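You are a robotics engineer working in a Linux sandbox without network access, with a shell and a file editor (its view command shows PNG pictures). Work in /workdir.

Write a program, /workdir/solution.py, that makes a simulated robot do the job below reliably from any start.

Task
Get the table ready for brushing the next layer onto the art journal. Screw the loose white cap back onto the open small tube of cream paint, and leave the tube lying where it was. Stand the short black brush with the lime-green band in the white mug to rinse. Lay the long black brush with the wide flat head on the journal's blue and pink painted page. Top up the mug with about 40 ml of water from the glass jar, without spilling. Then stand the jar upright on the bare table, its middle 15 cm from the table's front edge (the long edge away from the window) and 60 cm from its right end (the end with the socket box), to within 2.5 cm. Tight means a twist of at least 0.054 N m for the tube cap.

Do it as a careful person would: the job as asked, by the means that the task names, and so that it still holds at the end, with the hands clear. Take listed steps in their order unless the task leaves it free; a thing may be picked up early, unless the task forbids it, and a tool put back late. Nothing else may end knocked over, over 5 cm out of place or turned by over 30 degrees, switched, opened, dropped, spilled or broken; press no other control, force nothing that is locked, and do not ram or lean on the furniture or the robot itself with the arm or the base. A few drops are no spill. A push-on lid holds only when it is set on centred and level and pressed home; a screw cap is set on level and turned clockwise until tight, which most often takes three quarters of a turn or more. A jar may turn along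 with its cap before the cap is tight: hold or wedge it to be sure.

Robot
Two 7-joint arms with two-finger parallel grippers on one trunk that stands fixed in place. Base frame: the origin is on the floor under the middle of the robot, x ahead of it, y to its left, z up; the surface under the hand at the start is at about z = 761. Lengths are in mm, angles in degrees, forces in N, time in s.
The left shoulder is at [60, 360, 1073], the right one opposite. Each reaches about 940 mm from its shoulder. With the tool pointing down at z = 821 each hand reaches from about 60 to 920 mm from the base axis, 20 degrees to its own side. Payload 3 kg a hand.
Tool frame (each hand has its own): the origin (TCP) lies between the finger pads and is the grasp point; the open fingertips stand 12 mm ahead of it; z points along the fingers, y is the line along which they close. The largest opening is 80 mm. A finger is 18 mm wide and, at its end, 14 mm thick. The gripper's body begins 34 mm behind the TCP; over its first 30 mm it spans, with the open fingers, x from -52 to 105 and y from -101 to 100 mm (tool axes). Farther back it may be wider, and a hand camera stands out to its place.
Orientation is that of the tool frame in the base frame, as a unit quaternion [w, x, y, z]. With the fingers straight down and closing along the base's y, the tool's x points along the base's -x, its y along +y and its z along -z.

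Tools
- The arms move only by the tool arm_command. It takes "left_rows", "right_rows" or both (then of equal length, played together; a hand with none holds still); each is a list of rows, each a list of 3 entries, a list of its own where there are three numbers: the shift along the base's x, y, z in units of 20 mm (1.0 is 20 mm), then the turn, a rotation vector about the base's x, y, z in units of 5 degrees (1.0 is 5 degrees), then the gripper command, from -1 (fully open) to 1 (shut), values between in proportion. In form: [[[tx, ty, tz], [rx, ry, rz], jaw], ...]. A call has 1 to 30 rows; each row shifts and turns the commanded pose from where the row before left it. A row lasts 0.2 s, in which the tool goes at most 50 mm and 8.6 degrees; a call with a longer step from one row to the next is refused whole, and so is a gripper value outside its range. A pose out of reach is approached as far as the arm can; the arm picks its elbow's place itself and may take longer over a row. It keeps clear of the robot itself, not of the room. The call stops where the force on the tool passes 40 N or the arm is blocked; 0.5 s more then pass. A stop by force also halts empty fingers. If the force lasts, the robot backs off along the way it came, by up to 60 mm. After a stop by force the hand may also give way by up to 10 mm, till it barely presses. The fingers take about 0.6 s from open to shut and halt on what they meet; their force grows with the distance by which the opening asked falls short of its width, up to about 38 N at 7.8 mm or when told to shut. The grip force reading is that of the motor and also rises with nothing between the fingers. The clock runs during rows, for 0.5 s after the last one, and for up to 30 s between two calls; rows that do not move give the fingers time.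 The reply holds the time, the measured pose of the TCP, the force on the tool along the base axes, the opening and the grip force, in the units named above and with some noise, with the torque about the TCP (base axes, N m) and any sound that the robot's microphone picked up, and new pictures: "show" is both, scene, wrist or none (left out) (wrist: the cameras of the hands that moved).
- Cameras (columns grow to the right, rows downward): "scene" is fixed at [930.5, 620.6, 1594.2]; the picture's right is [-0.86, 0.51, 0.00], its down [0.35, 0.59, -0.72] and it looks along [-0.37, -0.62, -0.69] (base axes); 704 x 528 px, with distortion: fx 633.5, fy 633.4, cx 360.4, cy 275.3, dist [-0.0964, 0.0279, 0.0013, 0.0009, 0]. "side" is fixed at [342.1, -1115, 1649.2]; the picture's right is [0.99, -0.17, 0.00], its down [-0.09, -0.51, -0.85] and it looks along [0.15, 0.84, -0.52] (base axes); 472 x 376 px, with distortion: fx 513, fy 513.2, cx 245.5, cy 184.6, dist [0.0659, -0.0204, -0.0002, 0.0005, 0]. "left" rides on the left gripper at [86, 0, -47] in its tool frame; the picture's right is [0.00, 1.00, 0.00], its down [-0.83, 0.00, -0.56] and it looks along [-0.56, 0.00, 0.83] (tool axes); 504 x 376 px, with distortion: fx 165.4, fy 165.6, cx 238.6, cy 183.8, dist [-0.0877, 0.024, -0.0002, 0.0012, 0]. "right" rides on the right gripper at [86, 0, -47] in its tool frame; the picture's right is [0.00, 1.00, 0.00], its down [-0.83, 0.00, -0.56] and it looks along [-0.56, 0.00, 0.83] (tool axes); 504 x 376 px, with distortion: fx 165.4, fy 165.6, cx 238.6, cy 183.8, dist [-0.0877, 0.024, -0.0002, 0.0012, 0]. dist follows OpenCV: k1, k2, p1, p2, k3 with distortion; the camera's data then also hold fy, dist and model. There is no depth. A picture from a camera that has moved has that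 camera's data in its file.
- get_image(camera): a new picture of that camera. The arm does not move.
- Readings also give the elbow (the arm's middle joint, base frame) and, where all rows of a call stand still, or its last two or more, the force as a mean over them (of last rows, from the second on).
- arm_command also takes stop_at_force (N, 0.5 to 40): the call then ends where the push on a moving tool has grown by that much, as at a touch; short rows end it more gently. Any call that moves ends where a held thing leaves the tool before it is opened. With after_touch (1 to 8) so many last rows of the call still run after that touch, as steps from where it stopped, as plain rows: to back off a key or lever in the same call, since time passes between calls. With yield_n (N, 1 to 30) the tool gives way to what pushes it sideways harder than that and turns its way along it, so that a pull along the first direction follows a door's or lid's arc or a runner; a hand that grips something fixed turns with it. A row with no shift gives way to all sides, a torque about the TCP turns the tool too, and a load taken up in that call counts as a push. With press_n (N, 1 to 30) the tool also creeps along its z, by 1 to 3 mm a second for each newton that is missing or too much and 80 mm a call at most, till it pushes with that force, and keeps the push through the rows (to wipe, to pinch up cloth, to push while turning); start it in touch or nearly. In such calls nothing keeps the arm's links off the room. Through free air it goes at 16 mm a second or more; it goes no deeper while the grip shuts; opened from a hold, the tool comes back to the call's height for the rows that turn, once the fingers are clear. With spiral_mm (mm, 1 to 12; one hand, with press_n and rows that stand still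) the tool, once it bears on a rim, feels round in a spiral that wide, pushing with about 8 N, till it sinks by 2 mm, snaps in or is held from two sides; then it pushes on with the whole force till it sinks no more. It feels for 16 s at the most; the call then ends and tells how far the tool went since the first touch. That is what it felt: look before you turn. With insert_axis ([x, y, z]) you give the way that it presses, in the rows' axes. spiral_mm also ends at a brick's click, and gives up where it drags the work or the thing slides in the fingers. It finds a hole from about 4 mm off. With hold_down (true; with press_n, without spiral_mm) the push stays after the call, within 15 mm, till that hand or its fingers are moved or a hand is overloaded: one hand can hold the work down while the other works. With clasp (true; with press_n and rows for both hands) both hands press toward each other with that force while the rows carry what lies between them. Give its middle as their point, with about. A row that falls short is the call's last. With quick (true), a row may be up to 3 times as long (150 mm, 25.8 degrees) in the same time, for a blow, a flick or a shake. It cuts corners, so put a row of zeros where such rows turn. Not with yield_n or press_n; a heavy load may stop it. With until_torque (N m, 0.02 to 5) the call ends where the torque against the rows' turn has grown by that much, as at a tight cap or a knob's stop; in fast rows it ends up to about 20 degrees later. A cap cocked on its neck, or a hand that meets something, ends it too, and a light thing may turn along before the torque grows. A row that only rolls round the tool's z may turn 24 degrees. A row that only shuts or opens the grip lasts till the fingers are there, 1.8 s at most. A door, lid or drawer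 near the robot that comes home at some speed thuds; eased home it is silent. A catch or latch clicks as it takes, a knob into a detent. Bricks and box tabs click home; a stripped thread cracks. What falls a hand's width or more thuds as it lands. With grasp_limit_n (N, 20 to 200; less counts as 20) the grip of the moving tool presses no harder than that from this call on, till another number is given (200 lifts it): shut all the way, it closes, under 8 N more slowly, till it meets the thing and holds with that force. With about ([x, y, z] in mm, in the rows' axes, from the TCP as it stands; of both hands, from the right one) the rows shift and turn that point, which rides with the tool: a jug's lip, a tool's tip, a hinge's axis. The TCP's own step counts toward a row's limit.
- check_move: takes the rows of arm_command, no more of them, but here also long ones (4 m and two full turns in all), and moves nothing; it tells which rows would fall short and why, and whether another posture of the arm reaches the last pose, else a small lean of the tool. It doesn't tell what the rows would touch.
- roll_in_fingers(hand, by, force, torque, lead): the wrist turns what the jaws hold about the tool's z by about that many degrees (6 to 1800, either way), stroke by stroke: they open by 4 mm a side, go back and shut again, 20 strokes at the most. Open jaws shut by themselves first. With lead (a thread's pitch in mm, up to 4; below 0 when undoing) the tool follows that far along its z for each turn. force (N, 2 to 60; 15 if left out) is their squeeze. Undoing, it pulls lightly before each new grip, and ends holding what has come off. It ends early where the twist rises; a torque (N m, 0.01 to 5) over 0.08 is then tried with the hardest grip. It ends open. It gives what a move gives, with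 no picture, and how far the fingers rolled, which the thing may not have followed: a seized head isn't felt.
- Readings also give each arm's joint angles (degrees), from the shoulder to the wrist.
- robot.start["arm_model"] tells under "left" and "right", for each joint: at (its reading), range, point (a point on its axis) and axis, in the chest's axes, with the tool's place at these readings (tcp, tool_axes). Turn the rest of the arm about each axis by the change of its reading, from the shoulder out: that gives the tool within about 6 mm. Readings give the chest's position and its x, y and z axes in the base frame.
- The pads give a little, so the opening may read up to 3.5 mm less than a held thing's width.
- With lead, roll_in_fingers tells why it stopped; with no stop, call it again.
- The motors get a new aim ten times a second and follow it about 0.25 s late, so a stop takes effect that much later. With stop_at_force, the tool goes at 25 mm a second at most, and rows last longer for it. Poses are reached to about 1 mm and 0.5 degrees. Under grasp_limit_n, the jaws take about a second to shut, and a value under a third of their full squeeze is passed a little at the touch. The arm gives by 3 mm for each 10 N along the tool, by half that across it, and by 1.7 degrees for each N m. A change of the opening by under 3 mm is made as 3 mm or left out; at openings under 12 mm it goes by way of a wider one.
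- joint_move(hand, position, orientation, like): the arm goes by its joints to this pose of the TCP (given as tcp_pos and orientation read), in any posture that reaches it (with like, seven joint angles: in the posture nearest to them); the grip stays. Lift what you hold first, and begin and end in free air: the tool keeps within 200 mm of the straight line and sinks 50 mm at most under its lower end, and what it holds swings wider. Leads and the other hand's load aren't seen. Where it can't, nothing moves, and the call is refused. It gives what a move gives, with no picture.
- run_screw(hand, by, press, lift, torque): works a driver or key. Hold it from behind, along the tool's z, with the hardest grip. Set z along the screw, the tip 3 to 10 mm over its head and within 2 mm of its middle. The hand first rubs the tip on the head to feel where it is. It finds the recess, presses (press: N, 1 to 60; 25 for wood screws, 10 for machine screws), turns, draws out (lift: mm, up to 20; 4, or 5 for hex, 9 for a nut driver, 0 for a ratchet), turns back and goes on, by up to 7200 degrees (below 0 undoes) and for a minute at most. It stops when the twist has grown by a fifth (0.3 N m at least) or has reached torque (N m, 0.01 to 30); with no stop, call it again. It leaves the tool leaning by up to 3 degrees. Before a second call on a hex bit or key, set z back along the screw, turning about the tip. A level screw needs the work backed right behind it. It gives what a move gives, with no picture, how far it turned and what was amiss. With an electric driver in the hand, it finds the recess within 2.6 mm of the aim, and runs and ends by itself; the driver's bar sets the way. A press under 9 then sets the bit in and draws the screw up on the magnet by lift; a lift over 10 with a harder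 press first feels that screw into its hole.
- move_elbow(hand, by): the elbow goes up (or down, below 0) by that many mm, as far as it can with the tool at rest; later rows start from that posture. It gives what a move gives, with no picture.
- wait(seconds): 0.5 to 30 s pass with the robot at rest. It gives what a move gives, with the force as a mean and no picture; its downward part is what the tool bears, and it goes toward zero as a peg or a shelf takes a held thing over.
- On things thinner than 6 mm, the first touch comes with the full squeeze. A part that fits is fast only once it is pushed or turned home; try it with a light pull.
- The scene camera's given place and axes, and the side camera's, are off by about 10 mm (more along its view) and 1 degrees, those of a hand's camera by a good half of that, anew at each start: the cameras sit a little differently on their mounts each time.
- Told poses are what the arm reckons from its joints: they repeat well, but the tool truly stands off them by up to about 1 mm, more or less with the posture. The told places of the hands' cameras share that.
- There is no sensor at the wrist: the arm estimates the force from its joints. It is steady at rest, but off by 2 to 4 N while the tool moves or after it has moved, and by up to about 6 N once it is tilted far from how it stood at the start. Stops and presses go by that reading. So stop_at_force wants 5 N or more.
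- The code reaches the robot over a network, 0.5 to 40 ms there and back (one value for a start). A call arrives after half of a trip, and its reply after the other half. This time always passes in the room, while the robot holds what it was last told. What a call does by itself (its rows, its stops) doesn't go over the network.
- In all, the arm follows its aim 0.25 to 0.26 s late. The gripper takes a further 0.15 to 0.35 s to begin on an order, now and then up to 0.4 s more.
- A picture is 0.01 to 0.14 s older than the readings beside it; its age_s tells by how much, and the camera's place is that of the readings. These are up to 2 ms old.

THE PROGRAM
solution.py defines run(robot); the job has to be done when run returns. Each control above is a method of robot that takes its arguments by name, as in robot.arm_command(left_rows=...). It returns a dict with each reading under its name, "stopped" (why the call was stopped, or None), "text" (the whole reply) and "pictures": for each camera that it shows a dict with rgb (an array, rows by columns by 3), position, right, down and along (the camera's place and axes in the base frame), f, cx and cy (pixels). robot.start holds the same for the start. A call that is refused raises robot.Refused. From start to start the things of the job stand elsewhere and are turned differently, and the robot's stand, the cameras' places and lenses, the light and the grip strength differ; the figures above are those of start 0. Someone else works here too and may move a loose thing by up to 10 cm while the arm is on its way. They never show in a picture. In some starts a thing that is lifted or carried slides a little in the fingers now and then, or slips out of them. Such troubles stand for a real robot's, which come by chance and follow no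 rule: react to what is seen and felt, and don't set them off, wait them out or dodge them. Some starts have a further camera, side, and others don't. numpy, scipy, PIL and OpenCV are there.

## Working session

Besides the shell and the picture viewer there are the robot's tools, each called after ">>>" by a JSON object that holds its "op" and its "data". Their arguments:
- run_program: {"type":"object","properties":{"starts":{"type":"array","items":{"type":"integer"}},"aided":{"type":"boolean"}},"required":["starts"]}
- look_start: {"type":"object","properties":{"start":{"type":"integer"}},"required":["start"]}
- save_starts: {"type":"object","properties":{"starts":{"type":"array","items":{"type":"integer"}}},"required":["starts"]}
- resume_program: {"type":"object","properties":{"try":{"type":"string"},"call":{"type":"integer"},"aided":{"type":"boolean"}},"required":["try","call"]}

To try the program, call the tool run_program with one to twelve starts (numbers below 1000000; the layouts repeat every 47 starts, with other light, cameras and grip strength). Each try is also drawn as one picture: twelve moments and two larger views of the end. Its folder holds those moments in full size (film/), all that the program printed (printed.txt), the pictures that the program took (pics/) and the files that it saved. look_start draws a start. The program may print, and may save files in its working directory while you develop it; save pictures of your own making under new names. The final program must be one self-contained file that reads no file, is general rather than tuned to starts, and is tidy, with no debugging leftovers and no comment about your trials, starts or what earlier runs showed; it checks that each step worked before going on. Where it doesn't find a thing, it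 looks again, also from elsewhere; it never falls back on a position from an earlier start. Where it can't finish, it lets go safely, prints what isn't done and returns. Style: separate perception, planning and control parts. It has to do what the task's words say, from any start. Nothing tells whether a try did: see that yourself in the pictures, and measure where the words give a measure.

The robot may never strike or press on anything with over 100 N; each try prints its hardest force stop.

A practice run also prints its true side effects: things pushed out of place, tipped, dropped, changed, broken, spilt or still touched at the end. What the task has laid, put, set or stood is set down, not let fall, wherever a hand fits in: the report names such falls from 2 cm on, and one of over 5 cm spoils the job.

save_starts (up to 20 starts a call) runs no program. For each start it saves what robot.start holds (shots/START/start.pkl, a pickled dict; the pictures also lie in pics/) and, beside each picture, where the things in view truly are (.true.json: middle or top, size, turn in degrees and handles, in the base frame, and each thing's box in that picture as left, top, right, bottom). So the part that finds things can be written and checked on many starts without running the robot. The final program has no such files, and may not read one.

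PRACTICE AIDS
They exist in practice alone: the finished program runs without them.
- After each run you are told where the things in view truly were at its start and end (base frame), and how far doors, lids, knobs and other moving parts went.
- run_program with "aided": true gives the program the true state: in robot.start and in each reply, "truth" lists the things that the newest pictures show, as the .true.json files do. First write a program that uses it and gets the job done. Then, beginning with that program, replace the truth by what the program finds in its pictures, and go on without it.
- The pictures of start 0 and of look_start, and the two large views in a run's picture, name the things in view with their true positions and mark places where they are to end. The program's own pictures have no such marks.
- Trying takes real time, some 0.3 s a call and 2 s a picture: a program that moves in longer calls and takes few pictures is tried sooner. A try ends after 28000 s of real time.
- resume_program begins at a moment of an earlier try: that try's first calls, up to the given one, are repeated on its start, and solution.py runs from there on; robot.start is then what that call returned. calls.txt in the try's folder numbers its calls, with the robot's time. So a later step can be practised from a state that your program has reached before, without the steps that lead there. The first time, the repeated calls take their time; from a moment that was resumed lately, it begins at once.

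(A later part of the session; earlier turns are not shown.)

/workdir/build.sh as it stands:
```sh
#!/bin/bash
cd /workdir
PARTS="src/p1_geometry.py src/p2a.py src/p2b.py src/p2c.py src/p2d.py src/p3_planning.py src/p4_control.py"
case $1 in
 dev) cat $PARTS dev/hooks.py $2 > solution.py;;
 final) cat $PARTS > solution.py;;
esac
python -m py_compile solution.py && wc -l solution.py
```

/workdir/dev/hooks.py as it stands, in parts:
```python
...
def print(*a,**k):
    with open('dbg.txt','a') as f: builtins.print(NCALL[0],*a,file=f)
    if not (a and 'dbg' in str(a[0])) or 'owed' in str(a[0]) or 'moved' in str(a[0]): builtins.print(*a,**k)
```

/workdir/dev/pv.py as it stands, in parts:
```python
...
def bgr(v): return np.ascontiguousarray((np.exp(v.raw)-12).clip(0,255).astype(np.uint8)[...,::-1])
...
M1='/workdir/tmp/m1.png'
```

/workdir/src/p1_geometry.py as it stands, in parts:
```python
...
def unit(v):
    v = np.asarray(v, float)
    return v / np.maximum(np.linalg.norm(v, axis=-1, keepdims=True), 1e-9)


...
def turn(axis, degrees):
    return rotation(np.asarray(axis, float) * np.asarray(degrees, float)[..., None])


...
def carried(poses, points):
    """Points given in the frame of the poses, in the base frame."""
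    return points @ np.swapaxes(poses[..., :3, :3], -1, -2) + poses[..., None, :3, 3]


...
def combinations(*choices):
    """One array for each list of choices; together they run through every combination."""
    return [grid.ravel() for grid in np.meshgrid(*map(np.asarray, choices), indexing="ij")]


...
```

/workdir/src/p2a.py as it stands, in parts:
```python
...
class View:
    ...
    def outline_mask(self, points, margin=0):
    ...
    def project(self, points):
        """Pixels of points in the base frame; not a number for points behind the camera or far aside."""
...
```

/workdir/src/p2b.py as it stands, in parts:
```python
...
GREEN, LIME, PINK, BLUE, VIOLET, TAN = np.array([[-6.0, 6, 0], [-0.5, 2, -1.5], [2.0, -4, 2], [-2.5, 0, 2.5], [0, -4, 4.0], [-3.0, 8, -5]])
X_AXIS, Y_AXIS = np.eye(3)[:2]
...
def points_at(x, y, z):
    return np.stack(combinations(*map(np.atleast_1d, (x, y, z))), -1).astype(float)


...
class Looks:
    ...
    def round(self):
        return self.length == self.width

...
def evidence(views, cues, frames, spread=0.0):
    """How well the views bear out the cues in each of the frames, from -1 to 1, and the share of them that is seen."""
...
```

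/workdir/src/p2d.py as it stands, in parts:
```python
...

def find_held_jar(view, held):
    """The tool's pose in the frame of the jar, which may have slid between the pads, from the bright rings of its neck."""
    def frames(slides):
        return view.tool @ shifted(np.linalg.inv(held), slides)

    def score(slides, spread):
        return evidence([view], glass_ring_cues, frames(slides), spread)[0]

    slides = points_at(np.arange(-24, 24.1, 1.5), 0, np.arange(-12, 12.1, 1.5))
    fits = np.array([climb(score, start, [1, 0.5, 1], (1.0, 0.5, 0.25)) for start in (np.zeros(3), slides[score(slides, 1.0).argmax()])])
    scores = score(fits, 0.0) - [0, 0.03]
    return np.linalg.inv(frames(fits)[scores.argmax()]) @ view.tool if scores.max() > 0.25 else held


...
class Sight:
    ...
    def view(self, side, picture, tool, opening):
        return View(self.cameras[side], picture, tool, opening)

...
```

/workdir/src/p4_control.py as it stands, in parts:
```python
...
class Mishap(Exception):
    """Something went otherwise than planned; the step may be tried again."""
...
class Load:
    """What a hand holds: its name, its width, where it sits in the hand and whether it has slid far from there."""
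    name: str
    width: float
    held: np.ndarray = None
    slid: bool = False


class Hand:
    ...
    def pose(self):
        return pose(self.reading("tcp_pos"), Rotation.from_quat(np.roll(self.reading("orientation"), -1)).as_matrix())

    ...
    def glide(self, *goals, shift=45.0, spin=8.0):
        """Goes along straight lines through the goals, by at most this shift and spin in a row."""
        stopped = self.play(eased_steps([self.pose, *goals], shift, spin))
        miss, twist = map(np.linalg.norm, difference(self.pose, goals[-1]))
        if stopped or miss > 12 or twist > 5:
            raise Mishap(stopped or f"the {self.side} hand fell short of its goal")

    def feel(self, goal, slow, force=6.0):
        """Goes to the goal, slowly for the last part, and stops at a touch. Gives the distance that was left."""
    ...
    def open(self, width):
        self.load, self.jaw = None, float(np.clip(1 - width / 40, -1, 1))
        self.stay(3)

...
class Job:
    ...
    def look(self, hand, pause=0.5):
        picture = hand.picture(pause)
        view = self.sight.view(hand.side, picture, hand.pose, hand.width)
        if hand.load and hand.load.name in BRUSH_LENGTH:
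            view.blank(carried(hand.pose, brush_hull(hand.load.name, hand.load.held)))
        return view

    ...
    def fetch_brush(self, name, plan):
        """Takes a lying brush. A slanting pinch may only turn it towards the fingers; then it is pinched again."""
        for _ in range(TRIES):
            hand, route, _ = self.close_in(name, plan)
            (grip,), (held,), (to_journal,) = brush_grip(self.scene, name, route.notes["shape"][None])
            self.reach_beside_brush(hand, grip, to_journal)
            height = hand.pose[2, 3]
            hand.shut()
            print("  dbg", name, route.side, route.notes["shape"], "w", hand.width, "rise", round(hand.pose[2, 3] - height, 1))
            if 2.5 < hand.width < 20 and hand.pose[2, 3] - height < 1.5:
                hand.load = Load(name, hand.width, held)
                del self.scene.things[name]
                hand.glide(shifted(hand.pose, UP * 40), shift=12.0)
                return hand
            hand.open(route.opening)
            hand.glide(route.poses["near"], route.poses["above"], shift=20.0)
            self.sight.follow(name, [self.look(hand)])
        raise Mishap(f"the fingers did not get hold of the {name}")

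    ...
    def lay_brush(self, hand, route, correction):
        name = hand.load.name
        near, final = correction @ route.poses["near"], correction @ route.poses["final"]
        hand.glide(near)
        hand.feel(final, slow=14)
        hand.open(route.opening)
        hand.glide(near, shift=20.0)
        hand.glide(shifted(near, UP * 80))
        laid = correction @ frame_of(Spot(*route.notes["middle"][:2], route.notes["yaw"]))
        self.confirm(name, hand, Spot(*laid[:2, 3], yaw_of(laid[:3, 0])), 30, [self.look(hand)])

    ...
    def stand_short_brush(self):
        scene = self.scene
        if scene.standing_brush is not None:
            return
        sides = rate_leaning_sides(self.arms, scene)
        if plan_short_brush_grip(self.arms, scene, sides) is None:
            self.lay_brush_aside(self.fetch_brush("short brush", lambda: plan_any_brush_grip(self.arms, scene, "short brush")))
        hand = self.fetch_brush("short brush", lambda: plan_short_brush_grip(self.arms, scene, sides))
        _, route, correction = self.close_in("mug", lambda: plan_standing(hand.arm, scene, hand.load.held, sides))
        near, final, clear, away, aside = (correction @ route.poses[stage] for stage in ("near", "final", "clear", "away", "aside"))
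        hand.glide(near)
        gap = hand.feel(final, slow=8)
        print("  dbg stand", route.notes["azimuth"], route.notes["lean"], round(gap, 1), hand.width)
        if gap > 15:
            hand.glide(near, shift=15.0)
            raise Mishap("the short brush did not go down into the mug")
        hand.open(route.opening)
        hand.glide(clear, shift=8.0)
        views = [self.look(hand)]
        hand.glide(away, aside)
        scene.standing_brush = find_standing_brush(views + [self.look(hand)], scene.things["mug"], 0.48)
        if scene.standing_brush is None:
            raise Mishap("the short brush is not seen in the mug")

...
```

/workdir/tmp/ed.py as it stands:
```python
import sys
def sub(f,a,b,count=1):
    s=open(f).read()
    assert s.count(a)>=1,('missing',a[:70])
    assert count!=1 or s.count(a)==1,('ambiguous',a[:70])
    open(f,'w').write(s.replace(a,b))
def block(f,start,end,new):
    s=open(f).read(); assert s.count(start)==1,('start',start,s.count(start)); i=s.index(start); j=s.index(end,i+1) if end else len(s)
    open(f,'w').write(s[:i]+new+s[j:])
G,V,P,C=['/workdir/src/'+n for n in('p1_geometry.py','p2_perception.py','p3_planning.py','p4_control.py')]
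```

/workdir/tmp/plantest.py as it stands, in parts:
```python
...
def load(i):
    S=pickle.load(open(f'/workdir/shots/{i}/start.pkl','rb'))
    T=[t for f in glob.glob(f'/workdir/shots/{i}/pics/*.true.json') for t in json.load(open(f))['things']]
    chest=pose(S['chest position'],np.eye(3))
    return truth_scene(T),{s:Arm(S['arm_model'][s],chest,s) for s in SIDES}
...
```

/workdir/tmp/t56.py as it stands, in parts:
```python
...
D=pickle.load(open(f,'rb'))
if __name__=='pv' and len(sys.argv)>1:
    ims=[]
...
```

View /workdir/tmp/m1.png

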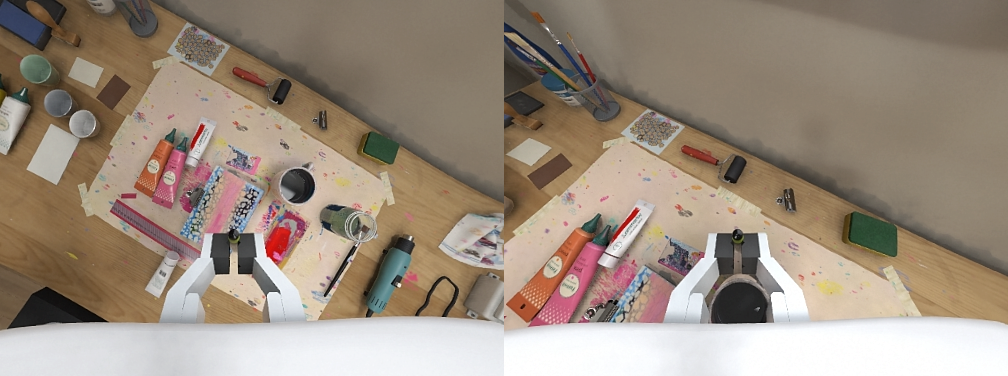

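```bash
cd /workdir && sed -i "s/if __name__=='pv' and len/if len/" tmp/t56.py && python tmp/t56.py 1
```

```text
(no output)
```

View /workdir/tmp/m1.png

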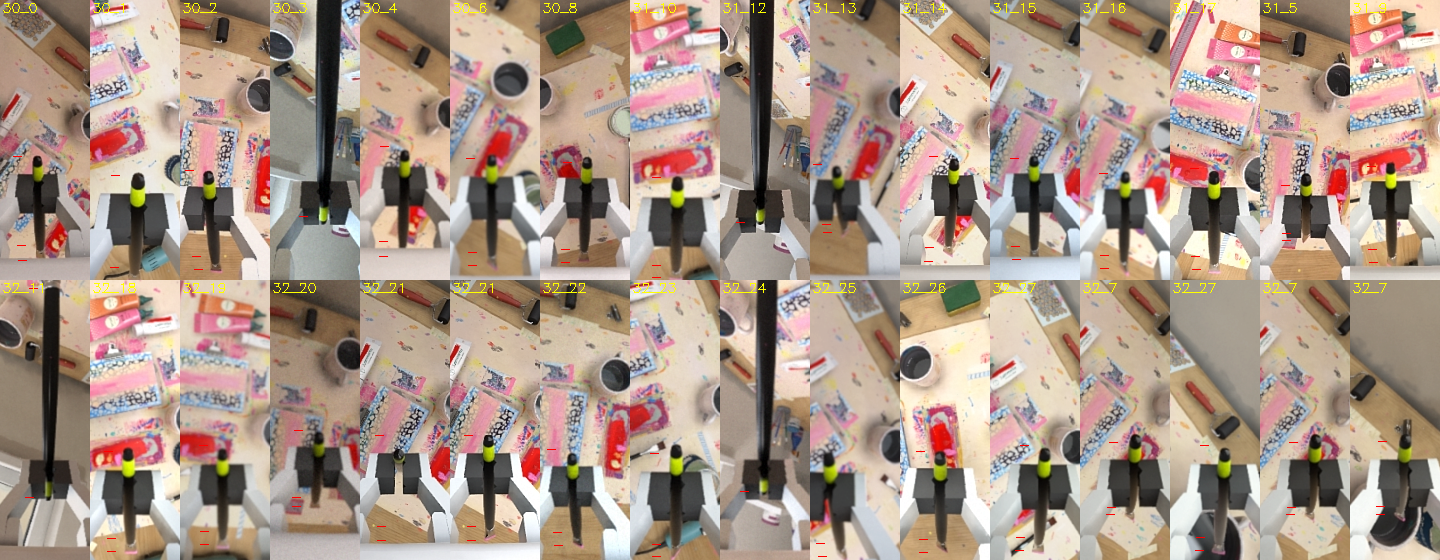

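```bash
cd /workdir && cat > tmp/t57.py <<'E'
exec(open('/workdir/tmp/t56.py').read().split("if len(sys.argv)")[0])
import copy
def brush_frames(held,pivots,slides):
    along=unit(held[0]-held[1]); normal=np.cross(along,Y_AXIS); normal*=-np.sign(normal[2])
    F=pose(held.mean(0)-4.5*normal,np.stack([along,np.cross(normal,along),normal],-1))
    centre=held[1]+along*(-held[1]@along)
    R=turn(Y_AXIS,pivots)
    return pose(centre-R@centre+(R@along)*slides[:,None],R)@F
def fit(v,held):
    p,s=combinations(np.arange(-45,45.1,3),np.arange(-4,4.1,1))
    sc=evidence([v],short_brush_cues,v.tool@brush_frames(held,p,s),0.0)[0]
    i=sc.argmax(); near=np.abs(p)<=6
    return p[i],s[i],sc[i],sc[near].max()
for d in D:
    v=copy.copy(d['view']); v.image=np.dstack([v.raw-v.camera.cast,0*v.raw[...,0]]).astype(np.float32)
    row=int(v.project(carried(v.tool,np.array([[14.0,0,-33]])))[0,1])-8; v.image[row:]=np.nan
    o=[fit(v,d['held'])]
    for a in (-20,20):
        F=brush_frames(d['held'],np.array([float(a)]),np.zeros(1))[0]; h=carried(F,np.array([[87,0,4.5],[-87,0,4.5]])); o.append(fit(v,h))
    print(f"{d['run']:6s}",d['shape'][1:3],' | '.join('%4.0f %3.0f %.2f %.2f'%x for x in o))
E
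python tmp/t57.py | head -70
```

```text
30_0   [0. 0.]   -9   4 0.81 0.78 |    6   4 0.78 0.78 |  -45   3 0.81 0.50
30_0   [0. 0.]  -21   4 0.67 0.61 |   -3   4 0.66 0.66 |  -39   3 0.70 0.45
30_1   [0. 0.]  -18   4 0.44 0.42 |  -15   4 0.43 0.43 |  -42   4 0.52 0.31
30_1   [0. 0.]  -45   4 0.39 0.39 |  -18   4 0.37 0.35 |  -42   3 0.44 0.31
30_2   [0. 0.]    0   4 0.60 0.60 |   12   4 0.54 0.44 |  -42   4 0.58 0.32
30_2   [0. 0.]    0   4 0.43 0.43 |   21   3 0.42 0.35 |  -33   4 0.50 0.30
30_3   [ 12. 180.]    6  -4 0.47 0.47 |   24  -4 0.61 0.44 |  -15  -4 0.43 0.24
30_3   [ 12. 180.]    6  -4 0.31 0.31 |   24  -3 0.42 0.27 |  -15  -3 0.33 0.20
30_4   [0. 0.]   -6   4 0.69 0.69 |   12   4 0.71 0.63 |  -39   4 0.79 0.44
30_4   [0. 0.]   -6   4 0.57 0.57 |   15   4 0.62 0.49 |  -45   4 0.72 0.41
30_6   [0. 0.]  -45   4 0.77 0.59 |  -27   4 0.75 0.68 |  -42   1 0.69 0.48
30_6   [0. 0.]  -42   4 0.72 0.45 |  -27   4 0.70 0.61 |  -39   2 0.60 0.50
30_8   [0. 0.]  -42   3 0.85 0.72 |  -21   4 0.83 0.78 |  -33   0 0.80 0.48
30_8   [0. 0.]  -42   3 0.71 0.42 |  -36   4 0.72 0.60 |  -39   0 0.60 0.43
31_10  [0. 0.]    0   4 0.46 0.46 |   21   4 0.42 0.37 |  -45   4 0.51 0.34
31_10  [0. 0.]    0   4 0.47 0.47 |   21   4 0.43 0.35 |  -45   4 0.51 0.35
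31_12  [ 12. 180.]  -15   0 0.39 0.37 |   45  -4 0.46 0.40 |  -12  -4 0.36 0.31
31_12  [ 12. 180.]  -18   0 0.31 0.29 |    3   0 0.32 0.32 |  -12  -4 0.28 0.21
31_13  [12.  0.]    0   4 0.20 0.20 |   21   4 0.36 0.11 |  -18   4 0.35 0.13
31_13  [12.  0.]  -36   4 0.19 0.17 |   24   4 0.30 0.16 |  -45   4 0.38 0.15
31_14  [0. 0.]   -9   4 0.55 0.54 |   12   4 0.57 0.51 |  -42   4 0.70 0.35
31_14  [0. 0.]  -45   4 0.55 0.46 |   -9   4 0.50 0.49 |  -45   4 0.62 0.31
31_15  [0. 0.]  -36   4 0.88 0.80 |  -18   4 0.87 0.86 |  -42   2 0.87 0.56
31_15  [0. 0.]  -36   4 0.70 0.48 |  -18   4 0.71 0.62 |  -45   1 0.62 0.46
31_16  [0. 0.]  -18   4 0.61 0.55 |    9   4 0.61 0.61 |  -42   4 0.70 0.37
31_16  [0. 0.]  -18   4 0.42 0.31 |  -30   4 0.43 0.42 |  -42   4 0.52 0.34
31_17  [0. 0.]  -15   4 0.46 0.39 |   18   4 0.53 0.44 |  -27   4 0.64 0.43
31_17  [0. 0.]   18   4 0.30 0.26 |   42   4 0.44 0.14 |  -42   4 0.37 0.33
31_5   [12.  0.]  -30   4 0.33 0.31 |  -42   4 0.35 0.29 |  -45   0 0.30 0.19
31_5   [12.  0.]  -45   3 0.36 0.28 |  -33   4 0.38 0.29 |  -45   0 0.31 0.14
31_9   [0. 0.]  -27   4 0.85 0.78 |   -6   4 0.84 0.84 |  -45   2 0.85 0.56
31_9   [0. 0.]  -39   4 0.75 0.60 |   -9   4 0.71 0.70 |  -45   2 0.71 0.56
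32_11  [ 22. 180.]    0  -1 0.75 0.75 |   18   0 0.80 0.51 |  -21   0 0.72 0.48
32_11  [ 22. 180.]    0   0 0.71 0.71 |   18   1 0.75 0.48 |  -21   0 0.63 0.42
32_18  [0. 0.]  -15   4 0.60 0.60 |   -3   4 0.59 0.59 |  -42   3 0.61 0.49
32_18  [0. 0.]  -24   4 0.51 0.49 |   -3   4 0.52 0.52 |  -45   3 0.54 0.46
32_19  [0. 0.]  -24   4 0.44 0.43 |   15   4 0.57 0.44 |  -30   4 0.67 0.37
32_19  [0. 0.]   21   4 0.38 0.31 |   42   4 0.44 0.33 |  -33   4 0.49 0.38
32_20  [12.  0.]    3   4 0.30 0.30 |   21   4 0.39 0.31 |  -30   4 0.49 0.27
32_20  [12.  0.]   12   4 0.26 0.23 |   21   4 0.31 0.21 |  -45   4 0.41 0.27
32_21  [0. 0.]   36   4 0.06 -0.12 |  -30  -4 -0.00 -0.05 |   24   4 0.28 -0.14
32_21  [0. 0.]   33  -4 0.07 -0.03 |   45  -1 0.10 -0.01 |   24   4 0.36 -0.03
32_21  [0. 0.]   -9   4 0.80 0.78 |   12   4 0.79 0.78 |  -42   4 0.84 0.56
32_21  [0. 0.]  -42   4 0.54 0.44 |    9   4 0.53 0.49 |  -45   4 0.64 0.51
32_22  [0. 0.]    6   4 0.35 0.35 |   21   4 0.53 0.29 |  -24   4 0.57 0.34
32_22  [0. 0.]  -45   4 0.29 0.17 |   33   4 0.35 0.11 |  -45   4 0.47 0.21
32_23  [0. 0.]  -39   2 0.60 0.42 |  -36   3 0.66 0.51 |  -42  -1 0.52 0.32
32_23  [0. 0.]  -39   2 0.58 0.37 |  -42   3 0.62 0.48 |  -45  -1 0.48 0.29
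32_24  [ 12. 180.]    9  -4 0.54 0.48 |   27  -4 0.57 0.44 |  -12  -4 0.48 0.44
32_24  [ 12. 180.]   12  -4 0.46 0.44 |   27  -3 0.49 0.36 |  -12  -3 0.43 0.33
32_25  [0. 0.]    3   4 0.40 0.40 |   24   4 0.42 0.31 |  -45   4 0.46 0.28
32_25  [0. 0.]  -33   4 0.40 0.32 |   -6   4 0.37 0.37 |  -42   4 0.50 0.24
32_26  [0. 0.]  -18   4 0.52 0.49 |   21   2 0.53 0.50 |  -42   4 0.60 0.41
32_26  [0. 0.]  -33   4 0.42 0.34 |   42  -4 0.42 0.38 |  -42   4 0.48 0.41
32_27  [0. 0.]    0   4 0.47 0.47 |   15   4 0.44 0.41 |  -33   4 0.57 0.30
32_27  [0. 0.]    0   4 0.36 0.36 |   21   4 0.34 0.22 |  -45   4 0.41 0.30
32_7   [12.  0.]  -24   4 0.39 0.38 |   18  -1 0.37 0.37 |  -21  -2 0.39 0.28
32_7   [12.  0.]  -45   4 0.36 0.33 |  -45   4 0.36 0.30 |  -21  -2 0.32 0.29
```

```bash
cd /workdir && grep -h "dbg stand" runs/03[012]_start*/dbg.txt | awk '{printf "%s/%s/%s  ", $5,$6,$7}'; echo; grep -n "MUG_" src/p1_geometry.py; cat > tmp/t58.py <<'E'
exec(open('/workdir/tmp/t56.py').read().split("if len(sys.argv)")[0])
ims=[]
for d in [D[i] for i in (0,2,4,8,18,20,28,40,42,44,46,48,56,58)]:
    v=d['view']; u=v.project(carried(v.tool,np.array([[0,0,8.]])))[0]
    k=4; M=np.array([[k,0,100-k*u[0]],[0,k,170-k*u[1]]]); im=cv2.warpAffine(bgr(v),M,(200,440),flags=cv2.INTER_CUBIC)
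    h=d['held']; a=unit(h[0]-h[1])
    for s in (0,6.5,16.5,129,150,174):
        p=M@[*v.project(carried(v.tool,(h[1]+a*s)[None]))[0],1]; cv2.line(im,(int(p[0])-50,int(p[1])),(int(p[0])-30,int(p[1])),(0,0,255),1)
    cv2.putText(im,d['run'],(2,12),0,0.45,(0,255,255),1); ims.append(im)
cv2.imwrite(M1,np.vstack([np.hstack(ims[:7]),np.hstack(ims[7:])]))
E
python tmp/t58.py
```

```text
31.0/0.6/4.6  31.0/-0.4/5.7  31.0/-0.8/5.8  24.0/0.2/5.8  31.0/0.3/5.8  31.0/0.1/4.8  31.0/0.6/5.8  31.0/-0.7/5.4  31.0/1.0/4.8  31.0/0.0/5.4  31.0/3.2/4.7  31.0/0.0/5.0  31.0/0.2/5.0  31.0/0.4/5.6  31.0/-0.7/5.0  31.0/1.8/4.5  31.0/0.6/5.7  31.0/-0.1/5.8  24.0/0.4/5.9  31.0/15.9/4.6  31.0/-0.1/6.0  31.0/0.4/5.0  31.0/0.6/5.5  31.0/6.6/4.5  31.0/0.9/4.8  31.0/0.1/5.3  31.0/0.0/5.5  31.0/-0.2/4.8  
29:MUG_RADIUS, MUG_BORE, MUG_HEIGHT, MUG_FLOOR, MUG_HANDLE = 43.0, 39.0, 97.0, 7.0, 76.0Traceback (most recent call last):
  File "/workdir/tmp/t58.py", line 3, in <module>
    for d in [D[i] for i in (0,2,4,8,18,20,28,40,42,44,46,48,56,58)]:
              ~^^^
IndexError: list index out of range
```

View /workdir/tmp/m1.png

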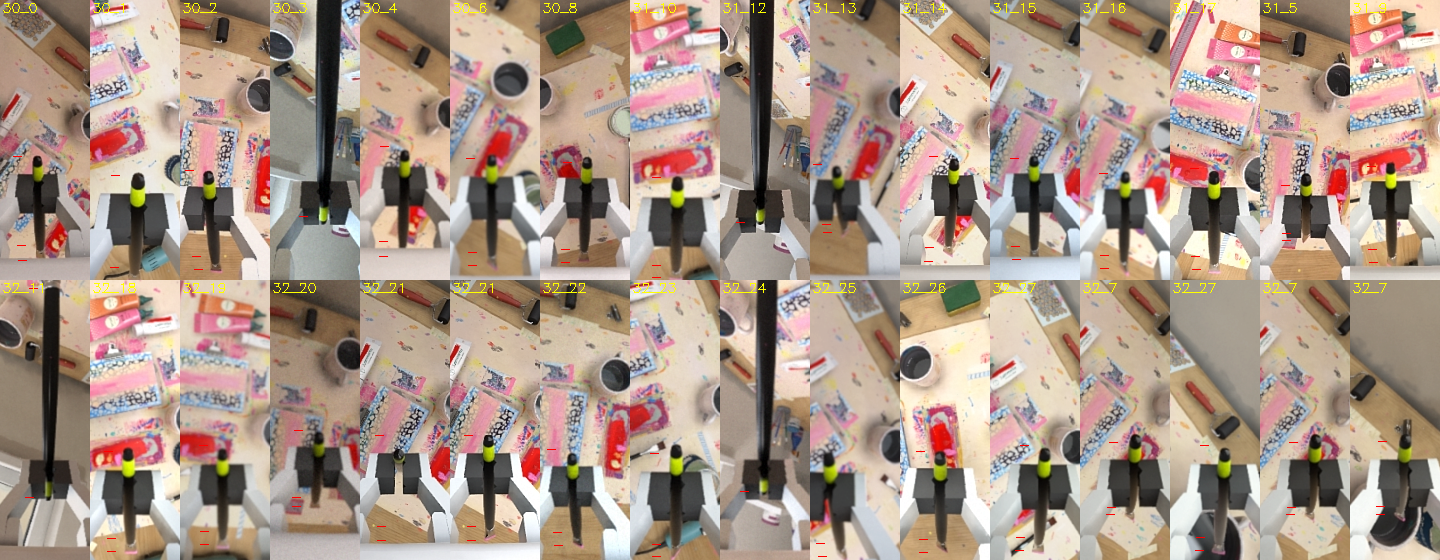

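```bash
cd /workdir && sed -i 's/48,56,58)/48,52,54)/' tmp/t58.py && python tmp/t58.py
```

```text
(no output)
```

View /workdir/tmp/m1.png

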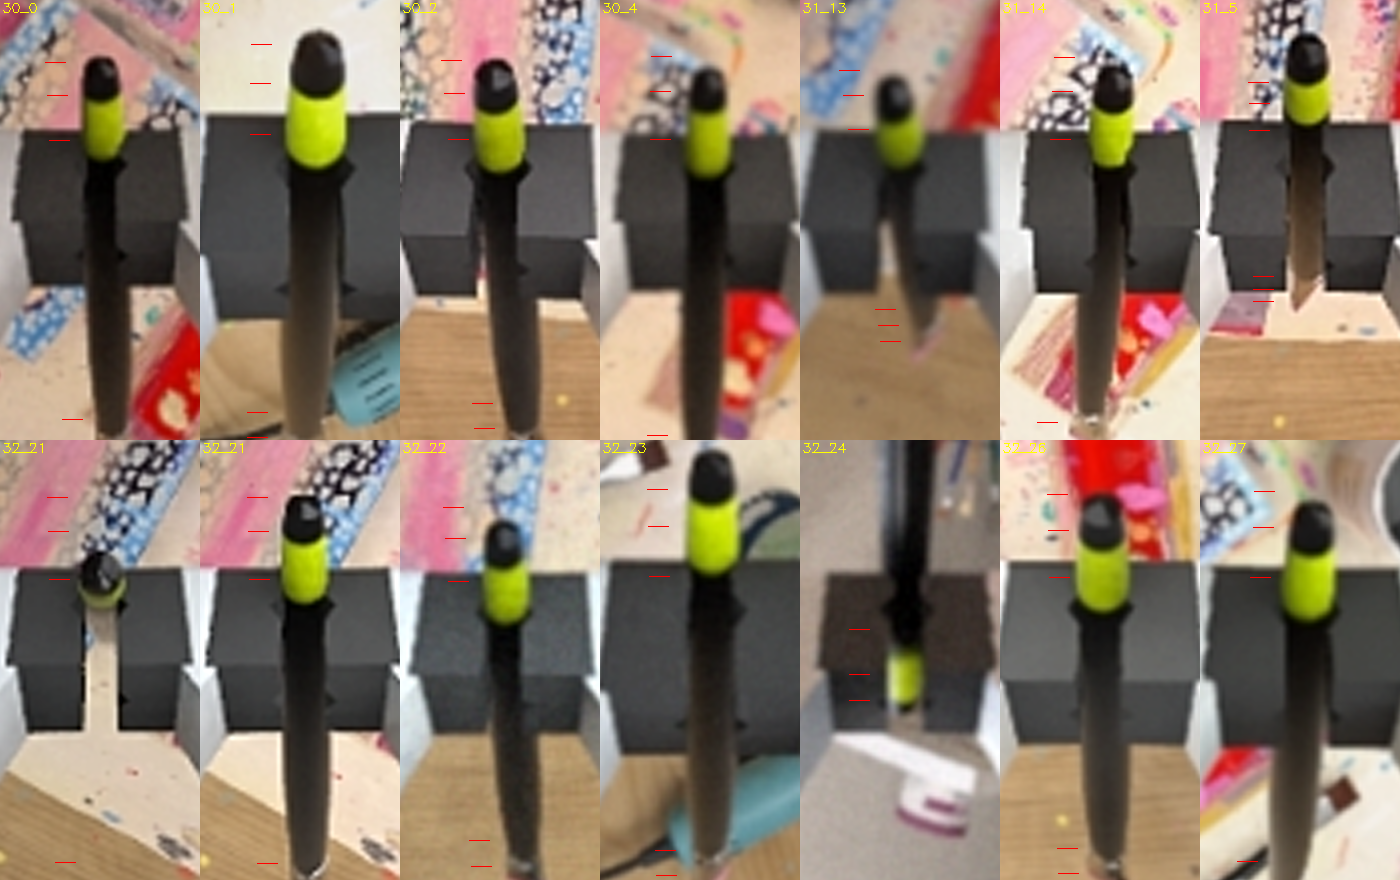

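```bash
cd /workdir && grep -n "^LIME\|LIME =\|LIME," src/p2*.py | head -3; cat > tmp/t59.py <<'E'
exec(open('/workdir/tmp/t56.py').read().split("if len(sys.argv)")[0])
def band(view,thr):
    window=view.outline_mask(carried(view.tool,points_at([-36,36],[-4,4],[-4,16])))
    rows=np.nonzero(window&((view.raw-view.camera.cast)@LIME>thr))[0]
    return (np.percentile(rows,[10,50,90]).round(1).tolist() if len(rows) else None),len(rows)
for a,b in zip(D[::2],D[1::2]):
    v=a['view']; w=v.outline_mask(carried(v.tool,points_at([-36,36],[-4,4],[-4,16]))); x=((v.raw-v.camera.cast)@LIME)[w]
    print(a['run'],b['run'],a['shape'][1:3],'max %.1f'%x.max(),*[band(d['view'],t) for t in (1.5,) for d in (a,b)])
E
python tmp/t59.py
```

```text
src/p2b.py:6:GREEN, LIME, PINK, BLUE, VIOLET, TAN = np.array([[-6.0, 6, 0], [-0.5, 2, -1.5], [2.0, -4, 2], [-2.5, 0, 2.5], [0, -4, 4.0], [-3.0, 8, -5]])
src/p2b.py:67:            Cue(band, band + X_AXIS * 17, LIME), border(points_at(-70.5, 0, height + 1.5), X_AXIS, LIME, gap, 0.3)]
30_0 30_0 [0. 0.] max 4.1 ([227.0, 234.0, 239.4], 137) ([227.6, 233.0, 239.0], 137)
30_1 30_1 [0. 0.] max 4.5 ([250.0, 257.0, 265.0], 255) ([250.0, 257.0, 265.0], 244)
30_2 30_2 [0. 0.] max 4.2 ([244.0, 251.0, 257.0], 163) ([244.0, 251.0, 257.0], 168)
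30_3 30_3 [ 12. 180.] max 3.8 ([268.0, 274.0, 280.0], 70) ([269.0, 274.0, 279.0], 41)
30_4 30_4 [0. 0.] max 4.1 ([222.0, 229.0, 235.9], 162) ([222.0, 229.0, 235.0], 159)
30_6 30_6 [0. 0.] max 4.3 ([227.0, 234.0, 241.0], 174) ([227.0, 234.0, 242.0], 151)
30_8 30_8 [0. 0.] max 3.9 ([229.0, 235.0, 242.0], 141) ([229.0, 235.0, 241.3], 138)
31_10 31_10 [0. 0.] max 4.6 ([251.0, 259.0, 266.0], 222) ([251.0, 259.0, 266.0], 210)
31_12 31_12 [ 12. 180.] max 3.4 ([270.0, 275.0, 280.0], 62) ([269.9, 275.0, 280.0], 60)
31_13 31_13 [12.  0.] max 3.5 ([238.0, 242.0, 246.6], 95) ([238.0, 242.0, 246.0], 82)
31_14 31_14 [0. 0.] max 4.4 ([231.0, 237.0, 242.5], 146) ([231.0, 236.0, 242.9], 142)
31_15 31_15 [0. 0.] max 4.3 ([227.0, 234.0, 240.0], 145) ([227.0, 234.0, 240.0], 136)
31_16 31_16 [0. 0.] max 4.4 ([243.2, 250.0, 256.0], 143) ([244.0, 250.0, 256.0], 137)
31_17 31_17 [0. 0.] max 4.5 ([244.4, 251.0, 257.0], 195) ([244.1, 251.0, 257.0], 192)
31_5 31_5 [12.  0.] max 4.2 ([246.0, 250.0, 255.0], 102) ([246.0, 250.0, 254.0], 96)
31_9 31_9 [0. 0.] max 4.5 ([234.0, 241.0, 247.0], 169) ([234.1, 241.0, 247.0], 152)
32_11 32_11 [ 22. 180.] max 2.8 ([263.0, 269.0, 274.0], 48) ([263.0, 268.0, 272.0], 40)
32_18 32_18 [0. 0.] max 4.7 ([241.0, 249.0, 255.4], 207) ([241.5, 248.5, 255.0], 186)
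32_19 32_19 [0. 0.] max 4.1 ([241.0, 248.0, 254.0], 178) ([241.0, 248.0, 254.0], 171)
32_20 32_20 [12.  0.] max 3.5 ([224.0, 230.0, 235.0], 120) ([224.0, 229.0, 234.0], 113)
32_21 32_21 [0. 0.] max 1.7 ([237.4, 239.0, 240.6], 2) ([237.6, 239.0, 240.4], 4)
32_21 32_21 [0. 0.] max 4.5 ([227.0, 233.0, 240.0], 159) ([227.5, 234.0, 240.0], 156)
32_22 32_22 [0. 0.] max 4.3 ([245.0, 251.0, 257.0], 145) ([245.4, 251.0, 257.0], 135)
32_23 32_23 [0. 0.] max 4.6 ([238.0, 246.0, 253.0], 212) ([238.3, 246.0, 253.0], 204)
32_24 32_24 [ 12. 180.] max 2.9 ([260.0, 264.0, 269.9], 52) ([260.3, 263.5, 266.0], 14)
32_25 32_25 [0. 0.] max 4.4 ([246.0, 254.0, 261.0], 200) ([247.0, 254.0, 261.0], 188)
32_26 32_26 [0. 0.] max 4.1 ([246.0, 253.0, 259.0], 180) ([246.0, 252.0, 259.0], 183)
32_27 32_27 [0. 0.] max 4.3 ([242.0, 249.0, 256.0], 219) ([242.0, 249.0, 256.0], 205)
32_7 32_7 [12.  0.] max 4.1 ([229.0, 235.0, 241.0], 163) ([229.0, 234.0, 240.0], 150)
```

```bash
cd /workdir && python - <<'E'
import sys; sys.path.insert(0,'tmp')
from ed import *
sub('/workdir/src/p2d.py','''def find_held_jar(view, held):''','''def band_has_shifted(before, after):
    """Whether the lime band of the pinched short brush shows elsewhere between the fingers than it did before."""
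    def first_row(view):
        window = view.outline_mask(carried(view.tool, points_at([-36, 36], [-4, 4], [-4, 16])))
        rows = np.nonzero(window & ((view.raw - view.camera.cast) @ LIME > 1.5))[0]
        return np.percentile(rows, 10) if len(rows) > 5 else np.nan

    return abs(np.nan_to_num(first_row(after)) - first_row(before)) > 2.5


def find_held_jar(view, held):''')
sub(C,'''    """What a hand holds: its name, its width, where it sits in the hand and whether it has slid far from there."""
    name: str
    width: float
    held: np.ndarray = None
''','''    """What a hand holds: its width, where it sits in the hand, how it looked there and whether it has slid far."""
    name: str
    width: float
    held: np.ndarray = None
    first_view: View = None
''')
sub(C,"hand.load = Load(name, hand.width, held)","hand.load = Load(name, hand.width, held, self.look(hand))")
sub(C,'''        hand.glide(near)
        gap = hand.feel(final, slow=8)
''','''        hand.glide(near)
        if band_has_shifted(hand.load.first_view, self.look(hand)):
            raise Mishap("the short brush has swung in the fingers")
        gap = hand.feel(final, slow=8)
''')
sub(C,"if gap > 15:","if gap > 8:")
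E
./build.sh dev
```

```text
2251 solution.py
```

>>> {"op": "run_program", "data": {"starts": [28,29,30,31,32,33,53,54,55,56,66,68], "aided": true}}

```text
start 28: the program ran to its end; ended at 503 s after 279 calls; force stops 0; side effects: none; picture: runs/033_start28/film.png
truly, at the start (base frame, mm): small cream paint tube middle [480.0, 80.0, 772.0], turned -90.0 degrees; lime-banded brush middle [688.0, -71.0, 766.0], turned 1.0 degrees; rinsing mug middle [883.0, -95.0, 810.0], turned -100.0 degrees; wide flat brush middle [798.0, -280.0, 767.0], turned -3.0 degrees; art journal middle [717.0, 22.0, 766.0], turned -89.0 degrees; water jar middle [867.0, -190.0, 825.0], turned -112.0 degrees; table front top [395.0, 0.0, 760.0], turned -90.0 degrees; pink grid ruler middle [574.0, 129.0, 762.0], turned -91.0 degrees; ribbon offcut middle [623.0, 271.0, 762.0], its own corners [[605.0, 288.0, 762.0], [628.0, 249.0, 762.0], [641.0, 254.0, 762.0], [618.0, 293.0, 762.0]], 100% lying open; heat tool switch middle [786.0, -471.0, 816.0], slid to 0.0 (shut 0.0, open 12.0); clip lever middle [720.0, 101.0, 777.0], turned to -1.5 degrees (shut -31.0, open 30.0); tube cap middle [450.0, -60.0, 769.0], turned -90.0 degrees; bulldog clip middle [719.0, 110.0, 769.0], turned -89.0 degrees; large pink paint tube middle [732.0, 187.0, 774.0], turned -82.0 degrees; painted page middle [717.0, 22.0, 771.0], turned to -0.0 degrees (shut 0.0, open 180.0); cream paint dab middle [639.0, -162.0, 765.0], slid to -0.0 (shut 0.0, open 1.0)
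truly, at the end (base frame, mm): small cream paint tube middle [481.0, 77.0, 772.0], turned -90.0 degrees; lime-banded brush middle [868.0, -70.0, 843.0], turned -92.0 degrees; rinsing mug middle [883.0, -95.0, 810.0], turned -100.0 degrees; wide flat brush middle [709.0, 20.0, 777.0], turned 26.0 degrees; art journal middle [717.0, 22.0, 766.0], turned -89.0 degrees; water jar middle [422.0, -248.0, 824.0], turned -39.0 degrees; table front top [395.0, 0.0, 760.0], turned -90.0 degrees; white canvas board middle [612.0, 530.0, 761.0], turned -87.0 degrees
truly, parts that move: heat tool switch slides from 0 (shut) to 12 (open) mm: 0 at the start, 0 to 0 on the way, 0 at the end; clip lever turns from -31 (shut) to 30 (open) degrees: -1.5 at the start, -31 to -1.2 on the way, -31 at the end; painted page turns from 0 (shut) to 180 (open) degrees: -0 at the start, -0 to -0 on the way, -0 at the end; cream paint dab slides from 0 (shut) to 1 (open) mm: -0 at the start, -0 to -0 on the way, -0 at the end; peach paint dab slides from 0 (shut) to 1 (open) mm: -0 at the start, -0 to -0 on the way, -0 at the end; pink paint dab slides from 0 (shut) to 1 (open) mm: -0 at the start, -0 to -0 on the way, -0 at the end; red paint dab slides from 0 (shut) to 1 (open) mm: -0 at the start, -0 to -0 on the way, -0 at the end; wide flat brush bristles turns from -45 (shut) to 45 (open) degrees: 0.1 at the start, -0.3 to 0.1 on the way, 0.1 at the end
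  STOP 92 roll_in_fingers the twist at the wrist rose to the torque asked for
  dbg owed 40.0 201.9 0.0
  dbg owed -5.8 156.1 0.0
all done
cpu 52

start 29: the program ran to its end; ended at 493 s after 277 calls; force stops 0; side effects: none; picture: runs/033_start29/film.png
truly, at the start (base frame, mm): small cream paint tube middle [430.0, 130.0, 772.0], turned -90.0 degrees; lime-banded brush middle [588.0, -36.0, 766.0], turned 8.0 degrees; rinsing mug middle [833.0, -45.0, 810.0], turned -100.0 degrees; wide flat brush middle [751.0, -223.0, 767.0], turned 5.0 degrees; art journal middle [667.0, 72.0, 766.0], turned -89.0 degrees; water jar middle [817.0, -140.0, 825.0], turned -112.0 degrees; table front top [345.0, 50.0, 760.0], turned -90.0 degrees; pink grid ruler middle [524.0, 179.0, 762.0], turned -91.0 degrees; clip lever middle [670.0, 151.0, 777.0], turned to -1.5 degrees (shut -31.0, open 30.0); ribbon offcut middle [573.0, 321.0, 762.0], its own corners [[555.0, 338.0, 762.0], [578.0, 300.0, 762.0], [591.0, 305.0, 762.0], [568.0, 343.0, 762.0]], 100% lying open; large pink paint tube middle [682.0, 237.0, 774.0], turned -82.0 degrees; bulldog clip middle [669.0, 160.0, 769.0], turned -89.0 degrees; large peach paint tube middle [686.0, 290.0, 774.0], turned -90.0 degrees; heat tool switch middle [736.0, -421.0, 816.0], slid to 0.0 (shut 0.0, open 12.0); tube cap middle [743.0, 208.0, 779.0], turned 100.0 degrees; painted page middle [667.0, 73.0, 771.0], turned to -0.0 degrees (shut 0.0, open 180.0)
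truly, at the end (base frame, mm): small cream paint tube middle [430.0, 127.0, 772.0], turned -90.0 degrees; lime-banded brush middle [820.0, -20.0, 843.0], turned -95.0 degrees; rinsing mug middle [833.0, -45.0, 810.0], turned -100.0 degrees; wide flat brush middle [660.0, 69.0, 777.0], turned 29.0 degrees; art journal middle [667.0, 73.0, 766.0], turned -89.0 degrees; water jar middle [369.0, -198.0, 824.0], turned -28.0 degrees; table front top [345.0, 50.0, 760.0], turned -90.0 degrees; white canvas board middle [562.0, 580.0, 761.0], turned -87.0 degrees
truly, parts that move: clip lever turns from -31 (shut) to 30 (open) degrees: -1.5 at the start, -31 to -1.2 on the way, -31 at the end; heat tool switch slides from 0 (shut) to 12 (open) mm: 0 at the start, 0 to 0 on the way, 0 at the end; painted page turns from 0 (shut) to 180 (open) degrees: -0 at the start, -0 to -0 on the way, -0 at the end; lime-banded brush bristles turns from -45 (shut) to 45 (open) degrees: 0.1 at the start, -0.4 to 0.1 on the way, -0.4 at the end; cream paint dab slides from 0 (shut) to 1 (open) mm: -0 at the start, -0 to -0 on the way, -0 at the end; peach paint dab slides from 0 (shut) to 1 (open) mm: -0 at the start, -0 to -0 on the way, -0 at the end; pink paint dab slides from 0 (shut) to 1 (open) mm: -0 at the start, -0 to -0 on the way, -0 at the end; red paint dab slides from 0 (shut) to 1 (open) mm: -0 at the start, -0 to -0 on the way, -0 at the end
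  STOP 92 roll_in_fingers the twist at the wrist rose to the torque asked for
  dbg owed 40.0 198.5 0.0
  dbg owed -2.4 156.1 0.0
all done
cpu 57

start 30: the program ran to its end; ended at 677 s after 369 calls; force stops 0; side effects: none; picture: runs/033_start30/film.png
truly, at the start (base frame, mm): small cream paint tube middle [430.0, 380.0, 772.0], turned -90.0 degrees; lime-banded brush middle [942.0, 188.0, 766.0], turned 94.0 degrees; rinsing mug middle [686.0, 20.0, 810.0], turned 90.0 degrees; wide flat brush middle [615.0, -54.0, 767.0], turned 1.0 degrees; art journal middle [667.0, 322.0, 766.0], turned -89.0 degrees; water jar middle [823.0, -12.0, 825.0], turned 161.0 degrees; table front top [345.0, 300.0, 760.0], turned -90.0 degrees; heat tool switch middle [736.0, -171.0, 816.0], slid to 0.0 (shut 0.0, open 12.0); wide flat brush bristles middle [730.0, -51.0, 766.0], turned to 0.1 degrees (shut -45.0, open 45.0); cream paint dab middle [589.0, 138.0, 765.0], slid to -0.0 (shut 0.0, open 1.0); peach paint dab middle [615.0, 132.0, 765.0], slid to -0.0 (shut 0.0, open 1.0); pink paint dab middle [636.0, 129.0, 765.0], slid to -0.0 (shut 0.0, open 1.0); red paint dab middle [663.0, 129.0, 765.0], slid to -0.0 (shut 0.0, open 1.0); heat tool middle [742.0, -171.0, 786.0], turned 2.0 degrees; pink grid ruler middle [524.0, 429.0, 762.0], turned -91.0 degrees; paint palette middle [659.0, 144.0, 762.0], turned -92.0 degrees
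truly, at the end (base frame, mm): small cream paint tube middle [430.0, 380.0, 772.0], turned -91.0 degrees; lime-banded brush middle [686.0, 55.0, 843.0], turned -58.0 degrees; rinsing mug middle [679.0, 35.0, 810.0], turned 94.0 degrees; wide flat brush middle [657.0, 326.0, 777.0], turned 22.0 degrees; art journal middle [667.0, 322.0, 766.0], turned -89.0 degrees; water jar middle [368.0, 54.0, 824.0], turned -178.0 degrees; table front top [345.0, 300.0, 760.0], turned -90.0 degrees; tube cap middle [497.0, 379.0, 781.0], turned -62.0 degrees; pink grid ruler middle [524.0, 429.0, 762.0], turned -91.0 degrees; ribbon offcut middle [574.0, 571.0, 762.0], its own corners [[555.0, 588.0, 762.0], [579.0, 549.0, 762.0], [591.0, 555.0, 762.0], [568.0, 593.0, 762.0]], 100% lying open
truly, parts that move: heat tool switch slides from 0 (shut) to 12 (open) mm: 0 at the start, 0 to 0 on the way, 0 at the end; wide flat brush bristles turns from -45 (shut) to 45 (open) degrees: 0.1 at the start, -2.2 to 0.1 on the way, 0.1 at the end; cream paint dab slides from 0 (shut) to 1 (open) mm: -0 at the start, -0 to -0 on the way, -0 at the end; peach paint dab slides from 0 (shut) to 1 (open) mm: -0 at the start, -0 to -0 on the way, -0 at the end; pink paint dab slides from 0 (shut) to 1 (open) mm: -0 at the start, -0 to -0 on the way, -0 at the end; red paint dab slides from 0 (shut) to 1 (open) mm: -0 at the start, -0 to -0 on the way, -0 at the end; clip lever turns from -31 (shut) to 30 (open) degrees: -1.5 at the start, -31 to -1.5 on the way, -1.5 at the end; painted page turns from 0 (shut) to 180 (open) degrees: -0 at the start, -0 to -0 on the way, -0 at the end
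  STOP 92 roll_in_fingers the twist at the wrist rose to the torque asked for
  STOP 119 arm_command stopped in row 1 (left hand): the held thing left the tool; the commanded pose is now the measured one
trouble: stopped in row 1 (left hand): the held thing left the tool; the commanded pose is now the measured one
  dbg moved mug Spot(x=704.3, y=18.8, yaw=-180.0) Spot(x=697.0, y=37.599999999999994, yaw=-180.0) 0.3 0.69
  dbg owed 40.0 200.2 0.0
  dbg owed -2.4 157.8 0.0
all done
cpu 85

start 31: the program ran to its end; ended at 2149 s after 1183 calls; force stops 0; side effects: none; picture: runs/033_start31/film.png
truly, at the start (base frame, mm): small cream paint tube middle [480.0, 130.0, 772.0], turned -90.0 degrees; lime-banded brush middle [688.0, -21.0, 766.0], turned 1.0 degrees; rinsing mug middle [955.0, -148.0, 810.0], turned 47.0 degrees; wide flat brush middle [647.0, -191.0, 767.0], turned 0.0 degrees; art journal middle [717.0, 72.0, 766.0], turned -89.0 degrees; water jar middle [696.0, -280.0, 825.0], turned 158.0 degrees; table front top [395.0, 50.0, 760.0], turned -90.0 degrees; pink grid ruler middle [574.0, 179.0, 762.0], turned -91.0 degrees; ribbon offcut middle [623.0, 321.0, 762.0], its own corners [[605.0, 338.0, 762.0], [629.0, 299.0, 762.0], [641.0, 304.0, 762.0], [618.0, 343.0, 762.0]], 100% lying open; clip lever middle [720.0, 151.0, 777.0], turned to -1.5 degrees (shut -31.0, open 30.0); heat tool switch middle [786.0, -421.0, 816.0], slid to 0.0 (shut 0.0, open 12.0); bulldog clip middle [719.0, 160.0, 769.0], turned -89.0 degrees; large pink paint tube middle [732.0, 237.0, 774.0], turned -82.0 degrees; painted page middle [717.0, 72.0, 771.0], turned to -0.0 degrees (shut 0.0, open 180.0); large peach paint tube middle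 [736.0, 290.0, 774.0], turned -90.0 degrees; tube cap middle [450.0, -10.0, 769.0], turned -90.0 degrees
truly, at the end (base frame, mm): small cream paint tube middle [480.0, 130.0, 772.0], turned -90.0 degrees; lime-banded brush middle [976.0, -139.0, 843.0], turned -100.0 degrees; rinsing mug middle [955.0, -148.0, 810.0], turned 47.0 degrees; wide flat brush middle [706.0, 75.0, 777.0], turned 22.0 degrees; art journal middle [717.0, 72.0, 766.0], turned -89.0 degrees; water jar middle [421.0, -196.0, 824.0], turned -124.0 degrees; table front top [395.0, 50.0, 760.0], turned -90.0 degrees; white canvas board middle [612.0, 580.0, 761.0], turned -87.0 degrees
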